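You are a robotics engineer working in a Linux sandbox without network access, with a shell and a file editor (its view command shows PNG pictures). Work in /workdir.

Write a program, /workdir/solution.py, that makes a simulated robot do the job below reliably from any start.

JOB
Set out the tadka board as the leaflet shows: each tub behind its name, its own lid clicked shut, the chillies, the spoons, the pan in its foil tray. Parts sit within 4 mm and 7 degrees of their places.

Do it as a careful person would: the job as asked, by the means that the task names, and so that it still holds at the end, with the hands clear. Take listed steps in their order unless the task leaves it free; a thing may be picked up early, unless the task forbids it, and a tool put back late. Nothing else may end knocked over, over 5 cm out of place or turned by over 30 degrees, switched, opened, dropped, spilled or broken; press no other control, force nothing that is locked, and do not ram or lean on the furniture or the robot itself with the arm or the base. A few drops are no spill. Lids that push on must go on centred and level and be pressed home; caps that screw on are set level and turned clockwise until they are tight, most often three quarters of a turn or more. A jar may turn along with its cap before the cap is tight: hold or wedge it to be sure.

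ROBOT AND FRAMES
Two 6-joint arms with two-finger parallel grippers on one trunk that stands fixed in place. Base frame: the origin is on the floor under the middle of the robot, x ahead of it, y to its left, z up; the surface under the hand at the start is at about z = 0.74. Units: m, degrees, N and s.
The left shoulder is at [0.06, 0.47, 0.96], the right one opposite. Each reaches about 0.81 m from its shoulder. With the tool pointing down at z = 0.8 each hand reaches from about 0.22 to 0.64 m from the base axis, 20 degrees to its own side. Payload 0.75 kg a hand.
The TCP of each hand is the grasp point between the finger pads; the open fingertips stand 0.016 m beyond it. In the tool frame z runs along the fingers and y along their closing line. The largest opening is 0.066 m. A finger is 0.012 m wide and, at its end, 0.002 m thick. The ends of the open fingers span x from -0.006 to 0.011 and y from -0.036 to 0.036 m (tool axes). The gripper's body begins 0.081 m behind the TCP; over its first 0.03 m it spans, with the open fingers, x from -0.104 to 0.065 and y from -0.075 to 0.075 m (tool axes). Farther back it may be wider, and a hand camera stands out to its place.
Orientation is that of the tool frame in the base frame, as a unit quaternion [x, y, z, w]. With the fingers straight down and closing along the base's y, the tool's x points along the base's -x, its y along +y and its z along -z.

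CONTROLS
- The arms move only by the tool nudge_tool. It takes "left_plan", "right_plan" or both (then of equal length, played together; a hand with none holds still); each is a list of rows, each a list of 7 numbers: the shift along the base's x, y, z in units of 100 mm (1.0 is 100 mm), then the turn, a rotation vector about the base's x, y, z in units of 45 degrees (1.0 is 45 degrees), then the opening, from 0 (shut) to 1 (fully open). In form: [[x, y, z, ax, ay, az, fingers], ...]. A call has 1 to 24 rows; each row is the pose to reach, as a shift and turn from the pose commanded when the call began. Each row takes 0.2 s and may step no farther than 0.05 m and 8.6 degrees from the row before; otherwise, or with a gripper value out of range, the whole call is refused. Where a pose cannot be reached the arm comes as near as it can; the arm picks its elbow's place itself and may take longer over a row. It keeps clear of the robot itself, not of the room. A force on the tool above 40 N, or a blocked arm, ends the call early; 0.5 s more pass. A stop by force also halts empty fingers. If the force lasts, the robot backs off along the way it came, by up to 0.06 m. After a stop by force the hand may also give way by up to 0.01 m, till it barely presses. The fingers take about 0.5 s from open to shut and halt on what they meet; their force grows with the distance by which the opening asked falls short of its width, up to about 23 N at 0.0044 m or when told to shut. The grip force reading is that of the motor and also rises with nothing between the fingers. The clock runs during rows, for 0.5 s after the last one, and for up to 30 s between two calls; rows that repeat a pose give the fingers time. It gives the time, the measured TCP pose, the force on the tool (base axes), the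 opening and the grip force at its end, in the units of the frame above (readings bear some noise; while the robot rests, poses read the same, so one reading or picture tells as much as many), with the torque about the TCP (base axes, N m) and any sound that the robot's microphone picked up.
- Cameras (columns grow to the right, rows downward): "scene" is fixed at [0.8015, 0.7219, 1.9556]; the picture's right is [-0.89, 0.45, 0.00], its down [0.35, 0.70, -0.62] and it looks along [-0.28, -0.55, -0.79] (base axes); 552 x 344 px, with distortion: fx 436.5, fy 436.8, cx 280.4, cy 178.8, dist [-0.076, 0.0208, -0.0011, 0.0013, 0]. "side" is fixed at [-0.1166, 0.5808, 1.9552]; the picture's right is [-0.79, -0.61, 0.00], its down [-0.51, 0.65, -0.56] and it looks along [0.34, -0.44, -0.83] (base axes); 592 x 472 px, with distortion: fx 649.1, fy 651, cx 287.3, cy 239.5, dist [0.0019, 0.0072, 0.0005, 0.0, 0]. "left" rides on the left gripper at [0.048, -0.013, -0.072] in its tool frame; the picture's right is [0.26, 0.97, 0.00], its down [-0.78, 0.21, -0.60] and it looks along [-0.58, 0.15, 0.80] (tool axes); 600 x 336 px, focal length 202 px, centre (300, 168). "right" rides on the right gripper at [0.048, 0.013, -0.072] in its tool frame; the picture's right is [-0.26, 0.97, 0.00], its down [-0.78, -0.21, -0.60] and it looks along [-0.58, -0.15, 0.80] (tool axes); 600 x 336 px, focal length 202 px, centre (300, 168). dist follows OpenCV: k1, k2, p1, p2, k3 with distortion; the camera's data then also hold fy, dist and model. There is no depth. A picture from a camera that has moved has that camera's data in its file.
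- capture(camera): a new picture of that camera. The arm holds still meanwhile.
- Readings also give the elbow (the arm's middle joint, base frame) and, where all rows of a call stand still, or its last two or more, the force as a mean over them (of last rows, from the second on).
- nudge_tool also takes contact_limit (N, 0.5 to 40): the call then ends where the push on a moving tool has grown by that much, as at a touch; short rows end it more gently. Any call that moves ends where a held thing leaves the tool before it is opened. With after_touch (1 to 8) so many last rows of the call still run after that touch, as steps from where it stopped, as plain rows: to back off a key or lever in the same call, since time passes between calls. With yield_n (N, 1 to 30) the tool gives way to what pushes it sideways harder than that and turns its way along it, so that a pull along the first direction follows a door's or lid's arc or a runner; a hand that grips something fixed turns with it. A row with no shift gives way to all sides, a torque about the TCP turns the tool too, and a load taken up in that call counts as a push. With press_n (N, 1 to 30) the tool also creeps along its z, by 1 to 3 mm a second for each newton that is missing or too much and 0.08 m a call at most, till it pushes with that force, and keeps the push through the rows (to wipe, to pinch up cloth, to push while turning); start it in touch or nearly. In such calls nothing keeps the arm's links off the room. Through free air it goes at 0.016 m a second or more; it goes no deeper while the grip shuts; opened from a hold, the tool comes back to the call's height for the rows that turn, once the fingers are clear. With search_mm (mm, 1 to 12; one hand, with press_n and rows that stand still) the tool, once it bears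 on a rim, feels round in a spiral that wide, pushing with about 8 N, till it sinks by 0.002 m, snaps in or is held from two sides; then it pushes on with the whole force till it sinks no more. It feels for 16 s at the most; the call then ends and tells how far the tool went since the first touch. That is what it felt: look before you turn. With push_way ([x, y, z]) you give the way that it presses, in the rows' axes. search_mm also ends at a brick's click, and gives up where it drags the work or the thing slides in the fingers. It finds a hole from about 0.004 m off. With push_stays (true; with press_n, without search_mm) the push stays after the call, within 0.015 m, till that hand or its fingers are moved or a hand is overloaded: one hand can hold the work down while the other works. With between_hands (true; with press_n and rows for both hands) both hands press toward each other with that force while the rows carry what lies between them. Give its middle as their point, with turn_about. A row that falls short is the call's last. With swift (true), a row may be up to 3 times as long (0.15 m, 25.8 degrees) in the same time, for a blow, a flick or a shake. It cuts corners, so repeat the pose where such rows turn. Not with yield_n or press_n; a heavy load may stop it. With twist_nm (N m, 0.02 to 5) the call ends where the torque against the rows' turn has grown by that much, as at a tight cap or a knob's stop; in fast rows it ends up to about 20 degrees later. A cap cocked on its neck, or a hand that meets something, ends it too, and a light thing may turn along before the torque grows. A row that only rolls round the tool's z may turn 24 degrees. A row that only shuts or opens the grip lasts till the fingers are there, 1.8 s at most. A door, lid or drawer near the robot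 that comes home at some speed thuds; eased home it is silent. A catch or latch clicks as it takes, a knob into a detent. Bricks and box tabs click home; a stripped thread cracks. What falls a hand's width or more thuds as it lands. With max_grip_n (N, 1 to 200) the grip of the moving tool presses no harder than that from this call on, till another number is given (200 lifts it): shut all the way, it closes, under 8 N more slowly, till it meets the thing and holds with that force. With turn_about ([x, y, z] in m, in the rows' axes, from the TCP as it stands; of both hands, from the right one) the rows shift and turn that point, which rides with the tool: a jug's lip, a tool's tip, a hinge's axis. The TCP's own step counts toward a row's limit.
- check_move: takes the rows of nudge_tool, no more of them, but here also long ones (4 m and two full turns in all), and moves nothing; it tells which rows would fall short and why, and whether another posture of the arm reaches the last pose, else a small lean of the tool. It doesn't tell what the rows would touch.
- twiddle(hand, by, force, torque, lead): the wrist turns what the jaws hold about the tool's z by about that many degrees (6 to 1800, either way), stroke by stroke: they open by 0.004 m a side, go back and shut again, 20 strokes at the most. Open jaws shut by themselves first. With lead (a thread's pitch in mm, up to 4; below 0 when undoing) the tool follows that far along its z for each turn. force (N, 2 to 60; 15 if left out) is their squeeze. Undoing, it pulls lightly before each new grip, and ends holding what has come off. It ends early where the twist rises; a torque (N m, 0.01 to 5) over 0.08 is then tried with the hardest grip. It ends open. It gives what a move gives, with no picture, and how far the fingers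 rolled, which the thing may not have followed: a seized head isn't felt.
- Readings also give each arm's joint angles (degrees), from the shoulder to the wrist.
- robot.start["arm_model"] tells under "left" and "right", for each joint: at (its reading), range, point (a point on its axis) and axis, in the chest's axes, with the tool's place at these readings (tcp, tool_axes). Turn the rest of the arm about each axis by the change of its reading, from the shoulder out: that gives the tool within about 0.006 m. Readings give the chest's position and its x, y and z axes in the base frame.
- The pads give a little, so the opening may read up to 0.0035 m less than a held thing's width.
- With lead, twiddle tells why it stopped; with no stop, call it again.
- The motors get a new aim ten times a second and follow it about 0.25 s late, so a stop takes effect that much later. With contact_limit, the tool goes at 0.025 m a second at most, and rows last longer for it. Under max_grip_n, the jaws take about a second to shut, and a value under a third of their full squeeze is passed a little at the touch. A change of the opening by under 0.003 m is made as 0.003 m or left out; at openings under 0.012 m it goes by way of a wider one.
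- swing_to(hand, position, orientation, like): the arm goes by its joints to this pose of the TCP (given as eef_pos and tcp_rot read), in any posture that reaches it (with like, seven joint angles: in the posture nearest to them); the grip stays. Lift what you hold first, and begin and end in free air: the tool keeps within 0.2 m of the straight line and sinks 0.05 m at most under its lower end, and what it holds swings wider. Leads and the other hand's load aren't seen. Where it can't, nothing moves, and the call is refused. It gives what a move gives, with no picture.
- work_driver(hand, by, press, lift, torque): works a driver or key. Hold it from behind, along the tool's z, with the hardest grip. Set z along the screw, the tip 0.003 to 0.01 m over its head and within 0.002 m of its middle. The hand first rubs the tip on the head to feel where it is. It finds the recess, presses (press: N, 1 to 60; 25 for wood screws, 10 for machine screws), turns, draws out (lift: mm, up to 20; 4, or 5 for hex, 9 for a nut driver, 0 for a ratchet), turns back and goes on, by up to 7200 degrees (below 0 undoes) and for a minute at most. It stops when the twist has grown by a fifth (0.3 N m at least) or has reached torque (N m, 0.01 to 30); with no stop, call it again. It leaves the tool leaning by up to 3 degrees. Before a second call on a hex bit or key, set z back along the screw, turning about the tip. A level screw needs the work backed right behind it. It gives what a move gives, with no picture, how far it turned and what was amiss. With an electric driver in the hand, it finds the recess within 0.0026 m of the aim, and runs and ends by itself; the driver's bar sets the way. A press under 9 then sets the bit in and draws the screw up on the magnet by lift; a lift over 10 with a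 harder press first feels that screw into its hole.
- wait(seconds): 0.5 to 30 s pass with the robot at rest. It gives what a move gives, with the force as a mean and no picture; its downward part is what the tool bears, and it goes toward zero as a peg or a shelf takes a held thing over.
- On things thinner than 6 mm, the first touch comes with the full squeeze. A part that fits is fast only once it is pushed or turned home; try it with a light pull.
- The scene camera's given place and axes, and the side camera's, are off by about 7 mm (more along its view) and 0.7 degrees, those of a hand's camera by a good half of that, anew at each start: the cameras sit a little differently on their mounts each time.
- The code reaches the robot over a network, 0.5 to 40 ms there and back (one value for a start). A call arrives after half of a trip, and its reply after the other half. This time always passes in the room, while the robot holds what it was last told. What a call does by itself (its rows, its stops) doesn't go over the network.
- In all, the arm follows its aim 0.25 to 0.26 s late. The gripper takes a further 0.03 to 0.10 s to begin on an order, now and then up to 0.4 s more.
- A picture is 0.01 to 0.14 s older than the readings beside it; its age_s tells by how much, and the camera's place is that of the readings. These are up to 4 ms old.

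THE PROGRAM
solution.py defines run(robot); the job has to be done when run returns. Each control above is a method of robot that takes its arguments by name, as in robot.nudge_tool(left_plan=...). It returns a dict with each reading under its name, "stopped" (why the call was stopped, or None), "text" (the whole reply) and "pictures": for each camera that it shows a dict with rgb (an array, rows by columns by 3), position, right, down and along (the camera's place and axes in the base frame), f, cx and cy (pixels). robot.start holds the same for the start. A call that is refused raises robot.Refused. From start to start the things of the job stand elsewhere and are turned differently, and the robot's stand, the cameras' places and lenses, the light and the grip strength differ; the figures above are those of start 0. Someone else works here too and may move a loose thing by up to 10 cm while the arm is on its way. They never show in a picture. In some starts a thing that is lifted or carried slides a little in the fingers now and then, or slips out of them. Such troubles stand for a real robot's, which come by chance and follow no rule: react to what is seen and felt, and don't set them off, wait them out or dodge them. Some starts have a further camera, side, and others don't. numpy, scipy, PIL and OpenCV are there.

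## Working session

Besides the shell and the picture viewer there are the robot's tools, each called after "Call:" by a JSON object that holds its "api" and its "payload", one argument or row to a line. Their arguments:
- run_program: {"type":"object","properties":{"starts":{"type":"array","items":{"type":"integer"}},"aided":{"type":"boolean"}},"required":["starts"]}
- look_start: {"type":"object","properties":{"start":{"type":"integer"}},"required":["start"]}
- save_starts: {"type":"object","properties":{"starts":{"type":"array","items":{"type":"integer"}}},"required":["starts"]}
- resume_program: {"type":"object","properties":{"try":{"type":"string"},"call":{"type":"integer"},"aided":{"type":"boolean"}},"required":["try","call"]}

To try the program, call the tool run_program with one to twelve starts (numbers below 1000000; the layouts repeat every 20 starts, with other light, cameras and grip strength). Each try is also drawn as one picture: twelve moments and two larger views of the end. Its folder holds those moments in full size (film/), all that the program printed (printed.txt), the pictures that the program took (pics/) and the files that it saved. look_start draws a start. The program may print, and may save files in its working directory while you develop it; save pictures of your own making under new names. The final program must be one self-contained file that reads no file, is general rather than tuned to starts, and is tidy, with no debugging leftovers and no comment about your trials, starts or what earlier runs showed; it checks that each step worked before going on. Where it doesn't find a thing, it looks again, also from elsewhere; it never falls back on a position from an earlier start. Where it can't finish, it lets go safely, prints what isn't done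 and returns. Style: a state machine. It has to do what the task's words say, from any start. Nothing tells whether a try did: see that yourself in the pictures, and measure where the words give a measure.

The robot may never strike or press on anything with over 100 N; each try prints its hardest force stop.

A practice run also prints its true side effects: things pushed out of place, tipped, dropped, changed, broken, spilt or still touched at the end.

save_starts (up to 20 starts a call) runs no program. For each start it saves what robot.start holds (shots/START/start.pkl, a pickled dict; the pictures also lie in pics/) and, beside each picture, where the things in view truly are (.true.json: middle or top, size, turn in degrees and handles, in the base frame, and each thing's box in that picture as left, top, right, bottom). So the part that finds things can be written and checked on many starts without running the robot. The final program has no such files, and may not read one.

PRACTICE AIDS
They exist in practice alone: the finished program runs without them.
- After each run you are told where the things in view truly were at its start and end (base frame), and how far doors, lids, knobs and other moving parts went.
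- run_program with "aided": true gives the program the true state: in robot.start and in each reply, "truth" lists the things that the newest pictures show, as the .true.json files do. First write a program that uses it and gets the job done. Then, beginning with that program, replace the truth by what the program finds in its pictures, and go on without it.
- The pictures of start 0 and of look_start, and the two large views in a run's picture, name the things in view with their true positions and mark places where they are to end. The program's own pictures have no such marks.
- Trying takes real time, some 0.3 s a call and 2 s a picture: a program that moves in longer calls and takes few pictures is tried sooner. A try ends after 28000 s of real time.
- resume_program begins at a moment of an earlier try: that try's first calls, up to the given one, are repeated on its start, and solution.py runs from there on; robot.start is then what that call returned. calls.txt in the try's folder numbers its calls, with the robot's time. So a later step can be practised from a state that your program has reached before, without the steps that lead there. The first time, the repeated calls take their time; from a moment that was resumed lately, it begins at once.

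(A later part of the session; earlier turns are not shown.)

```bash
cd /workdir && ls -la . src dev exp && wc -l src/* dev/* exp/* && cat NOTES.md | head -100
```

```text
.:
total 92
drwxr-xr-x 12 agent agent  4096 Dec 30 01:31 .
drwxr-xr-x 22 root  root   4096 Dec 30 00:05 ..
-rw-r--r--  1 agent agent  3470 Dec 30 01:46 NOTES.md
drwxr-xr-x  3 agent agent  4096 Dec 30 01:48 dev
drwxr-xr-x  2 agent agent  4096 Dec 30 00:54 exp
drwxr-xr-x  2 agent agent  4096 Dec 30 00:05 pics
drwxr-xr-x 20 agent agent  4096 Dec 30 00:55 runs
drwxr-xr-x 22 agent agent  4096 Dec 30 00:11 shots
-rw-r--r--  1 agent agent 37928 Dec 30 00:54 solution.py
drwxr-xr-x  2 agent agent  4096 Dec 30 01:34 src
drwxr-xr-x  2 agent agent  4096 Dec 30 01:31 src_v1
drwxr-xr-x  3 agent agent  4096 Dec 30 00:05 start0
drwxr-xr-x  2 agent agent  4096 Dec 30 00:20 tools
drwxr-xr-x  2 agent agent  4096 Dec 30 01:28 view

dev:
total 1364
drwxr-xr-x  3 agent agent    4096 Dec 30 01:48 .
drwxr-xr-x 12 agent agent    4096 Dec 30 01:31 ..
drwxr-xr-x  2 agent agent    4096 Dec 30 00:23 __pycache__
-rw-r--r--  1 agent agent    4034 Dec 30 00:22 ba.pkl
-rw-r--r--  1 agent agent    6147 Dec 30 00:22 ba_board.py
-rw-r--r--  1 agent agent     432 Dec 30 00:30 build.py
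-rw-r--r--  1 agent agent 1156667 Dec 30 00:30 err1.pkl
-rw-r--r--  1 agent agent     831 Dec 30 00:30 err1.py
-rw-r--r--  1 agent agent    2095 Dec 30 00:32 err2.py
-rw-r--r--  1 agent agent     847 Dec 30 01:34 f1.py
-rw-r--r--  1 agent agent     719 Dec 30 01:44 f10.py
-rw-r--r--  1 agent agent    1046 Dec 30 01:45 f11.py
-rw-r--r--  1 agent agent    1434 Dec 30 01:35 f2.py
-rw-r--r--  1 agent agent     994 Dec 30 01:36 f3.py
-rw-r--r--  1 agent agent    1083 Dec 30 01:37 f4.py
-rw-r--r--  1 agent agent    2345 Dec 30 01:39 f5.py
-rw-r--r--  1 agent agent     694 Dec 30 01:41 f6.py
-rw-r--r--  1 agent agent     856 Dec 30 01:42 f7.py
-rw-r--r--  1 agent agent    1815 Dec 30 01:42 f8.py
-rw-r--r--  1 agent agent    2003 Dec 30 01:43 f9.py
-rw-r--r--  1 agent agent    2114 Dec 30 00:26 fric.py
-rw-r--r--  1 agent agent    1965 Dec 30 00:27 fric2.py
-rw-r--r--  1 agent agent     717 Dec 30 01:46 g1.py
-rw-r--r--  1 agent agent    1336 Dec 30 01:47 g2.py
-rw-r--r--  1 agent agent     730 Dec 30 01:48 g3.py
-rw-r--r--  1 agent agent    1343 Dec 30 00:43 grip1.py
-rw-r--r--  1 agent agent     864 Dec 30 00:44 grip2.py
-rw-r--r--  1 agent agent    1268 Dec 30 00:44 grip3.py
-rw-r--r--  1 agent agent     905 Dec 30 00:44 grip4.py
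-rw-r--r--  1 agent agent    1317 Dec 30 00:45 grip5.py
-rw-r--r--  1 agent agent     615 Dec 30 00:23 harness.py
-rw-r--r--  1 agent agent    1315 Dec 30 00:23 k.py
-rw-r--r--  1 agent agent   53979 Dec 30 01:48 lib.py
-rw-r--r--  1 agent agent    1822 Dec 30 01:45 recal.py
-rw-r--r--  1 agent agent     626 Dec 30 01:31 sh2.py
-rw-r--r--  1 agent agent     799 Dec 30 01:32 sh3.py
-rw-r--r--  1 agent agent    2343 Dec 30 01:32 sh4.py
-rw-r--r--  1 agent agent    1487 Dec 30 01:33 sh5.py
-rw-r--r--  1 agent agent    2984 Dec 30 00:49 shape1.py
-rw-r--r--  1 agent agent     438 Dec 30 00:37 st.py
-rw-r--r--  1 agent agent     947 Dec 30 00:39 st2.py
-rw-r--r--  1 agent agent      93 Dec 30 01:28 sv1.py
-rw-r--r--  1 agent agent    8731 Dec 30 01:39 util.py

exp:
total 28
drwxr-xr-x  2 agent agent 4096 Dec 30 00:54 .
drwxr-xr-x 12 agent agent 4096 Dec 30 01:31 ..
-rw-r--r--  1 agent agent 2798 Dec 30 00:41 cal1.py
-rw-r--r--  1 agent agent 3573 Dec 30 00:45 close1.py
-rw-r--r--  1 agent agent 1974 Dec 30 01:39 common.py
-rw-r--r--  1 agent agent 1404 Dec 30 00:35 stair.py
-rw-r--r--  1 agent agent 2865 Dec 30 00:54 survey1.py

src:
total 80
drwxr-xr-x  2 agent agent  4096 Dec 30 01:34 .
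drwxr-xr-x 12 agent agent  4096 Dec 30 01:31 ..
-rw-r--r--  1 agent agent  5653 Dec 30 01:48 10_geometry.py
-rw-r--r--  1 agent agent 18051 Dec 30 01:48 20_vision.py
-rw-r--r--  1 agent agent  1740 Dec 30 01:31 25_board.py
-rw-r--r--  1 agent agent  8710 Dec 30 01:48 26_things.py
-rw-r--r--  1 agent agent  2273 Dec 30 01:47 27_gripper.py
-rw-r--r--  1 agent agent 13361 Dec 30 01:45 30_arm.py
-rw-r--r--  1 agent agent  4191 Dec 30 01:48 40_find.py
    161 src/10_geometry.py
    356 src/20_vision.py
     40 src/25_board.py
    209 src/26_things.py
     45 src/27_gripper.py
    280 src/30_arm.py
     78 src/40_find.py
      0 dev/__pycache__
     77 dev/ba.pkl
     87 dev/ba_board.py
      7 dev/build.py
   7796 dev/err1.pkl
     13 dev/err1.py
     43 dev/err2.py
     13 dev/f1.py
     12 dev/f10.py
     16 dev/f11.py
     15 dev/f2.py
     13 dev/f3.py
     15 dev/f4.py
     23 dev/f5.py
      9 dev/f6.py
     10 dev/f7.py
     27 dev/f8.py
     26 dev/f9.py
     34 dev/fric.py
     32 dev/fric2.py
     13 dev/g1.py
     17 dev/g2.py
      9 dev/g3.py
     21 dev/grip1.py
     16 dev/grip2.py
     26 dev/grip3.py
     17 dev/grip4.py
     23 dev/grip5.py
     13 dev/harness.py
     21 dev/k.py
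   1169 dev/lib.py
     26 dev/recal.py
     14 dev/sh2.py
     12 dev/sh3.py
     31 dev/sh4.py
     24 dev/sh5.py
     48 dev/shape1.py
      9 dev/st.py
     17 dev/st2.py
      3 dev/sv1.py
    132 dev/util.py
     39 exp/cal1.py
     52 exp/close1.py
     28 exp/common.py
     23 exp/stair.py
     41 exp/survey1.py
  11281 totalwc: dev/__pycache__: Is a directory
```

```bash
cd /workdir && cat src/10_geometry.py src/30_arm.py
```

```text
import itertools
import math
from dataclasses import dataclass, field

import cv2
import numpy as np
from scipy.ndimage import grey_closing, uniform_filter1d
from scipy.spatial.transform import Rotation

# ----------------------------------------------------------------------------------------------
# Poses are 4 x 4 matrices in the base frame; lengths are in metres and angles in radians.
# ----------------------------------------------------------------------------------------------
MM = 0.001
DEG = math.pi / 180
UP = np.array([0.0, 0.0, 1.0])


def rot_x(a):
    c, s = math.cos(a), math.sin(a)
    return np.array([[1.0, 0, 0], [0, c, -s], [0, s, c]])


def rot_y(a):
    c, s = math.cos(a), math.sin(a)
    return np.array([[c, 0, s], [0, 1.0, 0], [-s, 0, c]])


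def rot_z(a):
    c, s = math.cos(a), math.sin(a)
    return np.array([[c, -s, 0], [s, c, 0], [0, 0, 1.0]])


def from_rotvec(v):
    return cv2.Rodrigues(np.array(v, float))[0]


def to_rotvec(rotation):
    return Rotation.from_matrix(rotation).as_rotvec()


def pose(position=(0, 0, 0), rotation=None):
    matrix = np.eye(4)
    matrix[:3, 3] = position
    if rotation is not None:
        matrix[:3, :3] = rotation
    return matrix


def inverse(matrix):
    return pose(-matrix[:3, :3].T @ matrix[:3, 3], matrix[:3, :3].T)


def apply(matrix, points):
    return np.asarray(points, float) @ matrix[:3, :3].T + matrix[:3, 3]


def shifted(matrix, shift):
    return pose(matrix[:3, 3] + shift, matrix[:3, :3])


def twisted(matrix, twist, centre):
    """The pose turned by twist[:3] about centre and then shifted by twist[3:]."""
    turn = from_rotvec(twist[:3])
    return pose(turn @ (matrix[:3, 3] - centre) + centre + twist[3:], turn @ matrix[:3, :3])


def twist_between(first, second):
    """The turn and the shift of the origin that lead from one pose to another."""
    return np.r_[to_rotvec(second[:3, :3] @ first[:3, :3].T), second[:3, 3] - first[:3, 3]]


def blend(first, second, share):
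    return twisted(first, twist_between(first, second) * share, first[:3, 3])


def yaw_of(matrix):
    return math.atan2(matrix[1, 0] - matrix[0, 1], matrix[0, 0] + matrix[1, 1])


def tilt_of(matrix):
    return math.acos(min(1.0, max(-1.0, matrix[2, 2])))


def levelled(matrix, height):
    return pose([matrix[0, 3], matrix[1, 3], height], rot_z(yaw_of(matrix)))


def wrap(angle):
    return (angle + math.pi) % (2 * math.pi) - math.pi


def norm(vector):
    return float(np.linalg.norm(vector))


def unit(vectors):
    return vectors / (np.linalg.norm(vectors, axis=-1, keepdims=True) + 1e-12)


def bearings(angles):
    """Level unit vectors at these angles from the x axis."""
    return np.stack([np.cos(angles), np.sin(angles), np.zeros_like(angles)], -1)


def tool_rotation(heading, lean):
    """Fingers down, then leaning toward the heading; they close across it, the camera trails."""
    return rot_z(heading) @ rot_y(math.pi - lean)


# ----------------------------------------------------------------------------------------------
# Kinematics: waist, shoulder, elbow, forearm roll, wrist pitch, wrist roll.
# ----------------------------------------------------------------------------------------------
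SIDES = {"left": 1, "right": -1}
UPPER_ARM = np.array([0.0595, 0.0, 0.3])
UPPER_LENGTH = norm(UPPER_ARM)
UPPER_BEND = math.atan2(UPPER_ARM[0], UPPER_ARM[2])
FOREARM = 0.3
WRIST_TO_TCP = 0.1998
JOINT_RANGE = np.array([[-170, -100, 20, -150, 13, -170], [170, 69, 170, 150, 123, 170]]) * DEG


def shoulder(hand):
    return np.array([0.06, 0.47 * SIDES[hand], 0.96])


def forward(hand, q):
    """The tool's pose and its Jacobian (turn, then shift) at the joint angles q."""
    waist = rot_z(q[0])
    upper = waist @ rot_y(q[1])
    fore = upper @ rot_y(q[2])
    rolled = fore @ rot_z(q[3])
    tool = rolled @ rot_y(q[4]) @ rot_z(q[5])
    root = shoulder(hand)
    elbow = root + upper @ UPPER_ARM
    wrist = elbow + fore[:, 2] * FOREARM
    tcp = wrist + tool[:, 2] * WRIST_TO_TCP
    axes = np.array([waist[:, 2], waist[:, 1], waist[:, 1], fore[:, 2], rolled[:, 1], tool[:, 2]])
    levers = tcp - np.array([root, root, elbow, wrist, wrist, wrist])
    return pose(tcp, tool), np.vstack([axes.T, np.cross(axes, levers).T])


def joints_for(hand, tools):
    """The elbow-up joint angles for tool poses; out of reach the elbow angle falls below its bend."""
    x, y, z = np.moveaxis(tools[..., :3, 3] - tools[..., :3, 2] * WRIST_TO_TCP - shoulder(hand), -1, 0)
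    cosine = (x * x + y * y + z * z - UPPER_LENGTH ** 2 - FOREARM ** 2) / (2 * UPPER_LENGTH * FOREARM)
    bend = np.arccos(np.clip(cosine, -1, 1))
    upper = np.arctan2(np.hypot(x, y), z) - np.arctan2(FOREARM * np.sin(bend), UPPER_LENGTH + FOREARM * np.cos(bend))
    waist = np.arctan2(y, x)
    c, s, down, out = (value[..., None] for value in (np.cos(waist), np.sin(waist),
                                                      np.cos(upper + bend), np.sin(upper + bend)))
    radial = c * tools[..., 0, :3] + s * tools[..., 1, :3]
    sideways = c * tools[..., 1, :3] - s * tools[..., 0, :3]
    under, along = down * radial - out * tools[..., 2, :3], out * radial + down * tools[..., 2, :3]
    return np.stack([waist, upper - UPPER_BEND, bend + UPPER_BEND - np.maximum(0, cosine - 1),
                     np.arctan2(sideways[..., 2], under[..., 2]), np.arccos(np.clip(along[..., 2], -1, 1)),
                     np.arctan2(along[..., 1], -along[..., 0])], -1)


def slack(joints):
    """How far the joints are from their stops, from the stretched arm and from the straight wrist."""
    return np.minimum(joints - JOINT_RANGE[0], JOINT_RANGE[1] - joints).min(-1)


# ----------------------------------------------------------------------------------------------
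# The arms: where they truly are, and how to bring their soft joints to a pose.
# ----------------------------------------------------------------------------------------------
def kalman(covariance, jacobian, miss, noise):
    """The correction of a filter's state for one measurement, and the covariance after it."""
    gain = np.linalg.solve(jacobian @ covariance @ jacobian.T + noise, jacobian @ covariance).T
    keep = np.eye(len(covariance)) - gain @ jacobian
    return gain @ miss, keep @ covariance @ keep.T + gain @ noise @ gain.T


def lever(offset):
    """Carries a twist over to a point that lies this offset away."""
    matrix = np.eye(6)
    matrix[3:, :3] = np.cross(np.eye(3), offset).T
    return matrix


def read_tool(hand, reply):
    return pose(reply[hand + "_eef_pos"], Rotation.from_quat(reply[hand + "_tcp_rot"]).as_matrix())


def read_camera(picture):
    axes = np.array([picture["right"], picture["down"], picture["along"]]).T
    return pose(picture["position"], Rotation.from_matrix(axes).as_matrix())


class Calibration:
    """Learns the errors of joint readings, arm bases and camera mounts, and where the board lies."""
    FIRST = {"left": 0, "right": 18}
    BOARD = slice(36, 39)

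    def __init__(self, start):
        self.mounts = {hand: inverse(read_tool(hand, start)) @ read_camera(start["pictures"][hand])
                       for hand in SIDES}
        self.state = np.zeros(39)
        joints = np.array([0.9, 0.7, 0.7, 2.8, 1.0, 1.5]) * DEG
        base = np.r_[[0.3 * DEG] * 3, [1.5 * MM] * 3]
        mount = np.r_[[0.4 * DEG] * 3, 4 * MM, 4 * MM, 7 * MM]
        self.covariance = np.diag(np.r_[joints, base, mount, joints, base, mount, 1, 1, 1] ** 2)
        self.loosen_board(0.0)

    def errors(self, hand):
        """The joint offsets, the base's twist and the mount's twist."""
        return self.state[self.FIRST[hand]:][:18].reshape(3, 6)

    @property
    def board(self):
        x, y, yaw = self.state[self.BOARD]
        return pose([x, y, BOARD_TOP], rot_z(yaw))

    def loosen_board(self, shift, place=None):
        """Keeps what was learnt so far, but allows that the board has moved by about this much."""
        if place is not None:
            self.state[self.BOARD] = place[0, 3], place[1, 3], yaw_of(place)
        self.covariance[self.BOARD, self.BOARD] += np.diag([shift, shift, shift / 0.15]) ** 2
        self.prior, self.information, self.sightings = self.state.copy(), np.linalg.inv(self.covariance), []

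    def base(self, hand):
        return twisted(np.eye(4), self.errors(hand)[1], shoulder(hand))

    def tool(self, hand, q):
        return self.base(hand) @ forward(hand, q + self.errors(hand)[0])[0]

    def joints(self, hand, tool):
        return joints_for(hand, inverse(self.base(hand)) @ tool) - self.errors(hand)[0]

    def mount(self, hand):
        return twisted(self.mounts[hand], self.errors(hand)[2], self.mounts[hand][:3, 3])

    def camera(self, hand, q):
        return self.tool(hand, q) @ self.mount(hand)

    def camera_jacobian(self, hand, q, mount_only=False):
        tool, joints = forward(hand, q + self.errors(hand)[0])
        eye = self.camera(hand, q)[:3, 3]
        jacobian = np.zeros((6, len(self.state)))
        block = jacobian[:, self.FIRST[hand]:][:, :18]
        block[:, 12:] = np.kron(np.eye(2), tool[:3, :3])
        if not mount_only:
            block[:, :6] = lever(eye - tool[:3, 3]) @ joints
            block[:, 6:12] = lever(eye - shoulder(hand))
            jacobian[:, self.BOARD] = -lever(eye - self.board[:3, 3])[:, [3, 4, 2]]
        return jacobian

    def doubt(self, hand, q):
        """The covariance of the camera's twist against the board."""
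        jacobian = self.camera_jacobian(hand, q)
        return jacobian @ self.covariance @ jacobian.T

    def learn(self, hand, q, view, fit, mount_only=False):
        """Takes in the board, or the hand's own fingers, as fitted in a view."""
        carry = lever(view.eye - fit.centre)
        noise = 2 * carry @ fit.covariance @ carry.T + spread(0.08 * DEG, 0.3 * MM)
        if mount_only:
            turn = np.kron(np.eye(2), self.tool(hand, q)[:3, :3])
            noise = turn @ noise @ turn.T
        self.sightings.append((hand, q, mount_only, inverse(fit.place) @ view.camera, np.linalg.inv(noise)))
        for round_ in range(3):
            normal, pull = self.information.copy(), self.information @ (self.prior - self.state)
            for hand, q, mount_only, camera, information in self.sightings:
                landmark = self.tool(hand, q) if mount_only else self.board
                miss = twist_between(self.camera(hand, q), landmark @ camera)
                trust = 1 / max(1.0, miss @ information @ miss / 20) if round_ else 1.0
                jacobian = self.camera_jacobian(hand, q, mount_only)
                normal += trust * jacobian.T @ information @ jacobian
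                pull += trust * jacobian.T @ information @ miss
            self.covariance = np.linalg.inv(normal)
            self.state = self.state + self.covariance @ pull


class Servo:
    """Tracks the pose that an arm is told to hold, and how far each joint sags and trails behind it."""
    SAG = np.array([0.0, -1.0, -0.5, 0.0, 0.25, 0.0]) * DEG
    PLAY = np.array([0.1, 0.76, 0.47, 0.15, 0.2, 0.11]) * DEG
    STILL = 0.1 * DEG

    def __init__(self, hand, q):
        self.hand = hand
        self.sag, self.play = self.SAG.copy(), self.PLAY.copy()
        self.aim = forward(hand, q + self.sag)[0]
        self.covariance = np.diag(np.r_[[0.7 * DEG] * 3, [4 * MM] * 3, 0.5 * self.PLAY, 0.2 * self.PLAY] ** 2)

    def aim_for(self, q, change):
        """What to ask for so that the joints, moving by `change`, come to rest at q."""
        return forward(self.hand, q + self.sag + self.play * np.clip(change / self.STILL, -1, 1))[0]

    def loosen(self, sag=0.0, aim=0.0):
        self.covariance += np.diag(np.r_[np.zeros(3), [aim] * 3, sag * self.PLAY, np.zeros(6)] ** 2)

    def lose_track(self, q):
        self.aim = forward(self.hand, q + self.sag)[0]
        self.loosen(aim=6 * MM)

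    def learn(self, q, change, travel):
        """Takes in where the joints came to rest in free air after a last move by `change`."""
        self.loosen(sag=0.05 + 0.7 * math.sqrt(travel))
        lag = joints_for(self.hand, self.aim) - q - self.sag
        moved = np.abs(change) > 1.5 * self.STILL
        way = np.where(moved, np.sign(change), np.sign(lag))
        taut = moved | (np.abs(lag) > self.play)
        if np.abs(lag).max() > 4 * DEG:
            self.lose_track(q)
            return
        if not taut.any():
            return
        per_twist = np.linalg.pinv(forward(self.hand, q)[1], 0.01)
        noise = per_twist @ spread(0.14 * DEG, 0.5 * MM) @ per_twist.T + np.eye(6) * (0.03 * DEG) ** 2
        jacobian = np.c_[-per_twist[:, :3] @ self.aim[:3, :3], -per_twist[:, 3:], np.eye(6), np.diag(way)]
        step, self.covariance = kalman(self.covariance, jacobian[taut], (lag - way * self.play)[taut],
                                       noise[np.ix_(taut, taut)])
        self.aim = pose(self.aim[:3, 3] + step[3:6], self.aim[:3, :3] @ from_rotvec(step[:3]))
        self.sag = self.sag + step[6:12]
        self.play = np.clip(self.play + step[12:], 0.4 * self.PLAY, 2 * self.PLAY)


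def heading_of(hand, tool):
    """The tool's heading, counted so that the wrist needn't pass its stop between two headings."""
    x, y, _ = tool[:3, 3] - shoulder(hand)
    outward = math.atan2(y, x)
    return outward + wrap(yaw_of(tool[:3, :3] @ rot_y(math.pi)) - outward)


def between(hand, first, second, share):
    """A pose on the straight way between two, with heading and lean changing evenly."""
    headings = [heading_of(hand, tool) for tool in (first, second)]
    leans = [pose(tool[:3, 3], rot_z(-heading) @ tool[:3, :3]) for tool, heading in zip((first, second), headings)]
    middle = blend(*leans, share)
    return pose(middle[:3, 3], rot_z(headings[0] + share * (headings[1] - headings[0])) @ middle[:3, :3])


def steps_along(hand, corners, stride):
    """Poses along the corners, at most a stride apart, that set out and arrive gently."""
    lengths = []
    for first, second in zip(corners, corners[1:]):
        turn = abs(heading_of(hand, second) - heading_of(hand, first))
        turn += abs(tilt_of(second) - tilt_of(first))
        twist = twist_between(first, second)
        lengths.append(max(norm(twist[3:]) / stride, max(turn, norm(twist[:3])) / min(6 * DEG, 5 * stride)))
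    steps = []
    for first, second, length in zip(corners, corners[1:], lengths):
        count = math.ceil(length + 1) if length > 1 else 1
        pace = np.minimum(1.0, 0.5 * np.minimum(np.arange(count) + 1, count - np.arange(count)))
        steps += [between(hand, first, second, share) for share in np.cumsum(pace) / pace.sum()]
    return steps


class Arm:
    """One arm, moved in true coordinates."""

    def __init__(self, robot, hand, calibration):
        self.robot, self.hand, self.calibration = robot, hand, calibration
        self.read(robot.start)
        self.servo = Servo(hand, self.q)
        self.opening = self.width

    def read(self, reply):
        side = -SIDES[self.hand]
        angles = np.radians(reply[self.hand + "_joint angles"])[[0, 1, 3, 4, 5, 6]] * [side, 1, 1, side, 1, side]
        tool, jacobian = forward(self.hand, angles)
        weights = np.r_[[0.7] * 3, [12.0] * 3]
        jacobian, miss = jacobian * weights[:, None], twist_between(tool, read_tool(self.hand, reply)) * weights
        self.q = angles + np.linalg.solve(jacobian.T @ jacobian + np.eye(6), jacobian.T @ miss)
        self.width = reply[self.hand + "_gripper_width"]
        self.force = np.array(reply.get(self.hand + "_mean force", reply[self.hand + "_contact_force"]))
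        self.reply = reply

    @property
    def tool(self):
        return self.calibration.tool(self.hand, self.q)

    def joints(self, tools):
        return self.calibration.joints(self.hand, np.asarray(tools))

    def can_follow(self, tools):
        joints = self.joints(tools)
        return slack(joints).min() > 0 and np.abs(np.diff(joints, axis=0)).max(initial=0) < 40 * DEG

    def aims_along(self, tools):
        joints = np.vstack([self.q, self.joints(tools)])
        changes = np.diff(joints, axis=0)
        for k in range(1, len(changes)):
            changes[k] += 0.7 * np.clip(changes[k - 1], -self.servo.STILL, self.servo.STILL)
        return [self.servo.aim_for(q, change) for q, change in zip(joints[1:], changes)], changes[-1]

    def rows(self, aims):
        share = min(1.0, self.opening / FULL_OPENING)
        twists = [twist_between(self.servo.aim, aim) for aim in aims]
        return [np.r_[twist[3:] / 0.1, twist[:3] / (45 * DEG), share].tolist() for twist in twists]

    def send(self, aims, **options):
        """Plays the aims in as many calls as they need; tells why they were stopped, if they were."""
        spaced = [self.servo.aim]
        for aim in aims:
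            last, twist = spaced[-1], twist_between(spaced[-1], aim)
            count = 1 + int(max(norm(twist[:3]) / (8.4 * DEG), norm(twist[3:]) / 0.048))
            spaced += [blend(last, aim, (k + 1) / count) for k in range(count)]
        del spaced[0]
        while spaced:
            count = min(24, len(spaced))
            while norm(to_rotvec(spaced[count - 1][:3, :3] @ self.servo.aim[:3, :3].T)) > 140 * DEG:
                count -= 1
            batch, spaced = spaced[:count], spaced[count:]
            self.read(self.robot.nudge_tool(**{self.hand + "_plan": self.rows(batch)}, **options))
            self.servo.aim = batch[-1]
            stopped = self.reply["stopped"] or ("out of reach" if "out of reach" in self.reply["text"] else None)
            if stopped:
                self.servo.lose_track(self.q)
                return stopped
        return None

    def move(self, *corners, stride=0.03, free=True, **options):
        """Goes along straight lines through the corners. Unless `free`, the tool may touch things."""
        before, tools = self.q, steps_along(self.hand, [self.tool, *corners], stride)
        aims, change = self.aims_along(tools)
        stopped = self.send(aims, **options)
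        if free and not stopped:
            if len(tools) <= 2:
                change = self.q - before
            self.servo.learn(self.q, change, np.abs(self.q - before).max())
        return stopped

    def settle(self, target, sideways=0.7 * MM, height=1.2 * MM, tries=4):
        """Corrects the tool till it rests at the target, and tells whether it does."""
        for left in range(tries, -1, -1):
            miss = twist_between(self.tool, target)
            if norm(miss[3:5]) < sideways and abs(miss[5]) < height and norm(miss[:3]) < 1 * DEG:
                return True
            if left:
                self.move(target)
        return False

    def set_opening(self, opening, rows=1, **options):
        self.opening = opening
        return self.send([self.servo.aim] * rows, **options)

    def picture(self):
        picture = self.robot.capture(camera=self.hand)["pictures"][self.hand]
        return View(picture, self.calibration.camera(self.hand, self.q))
```

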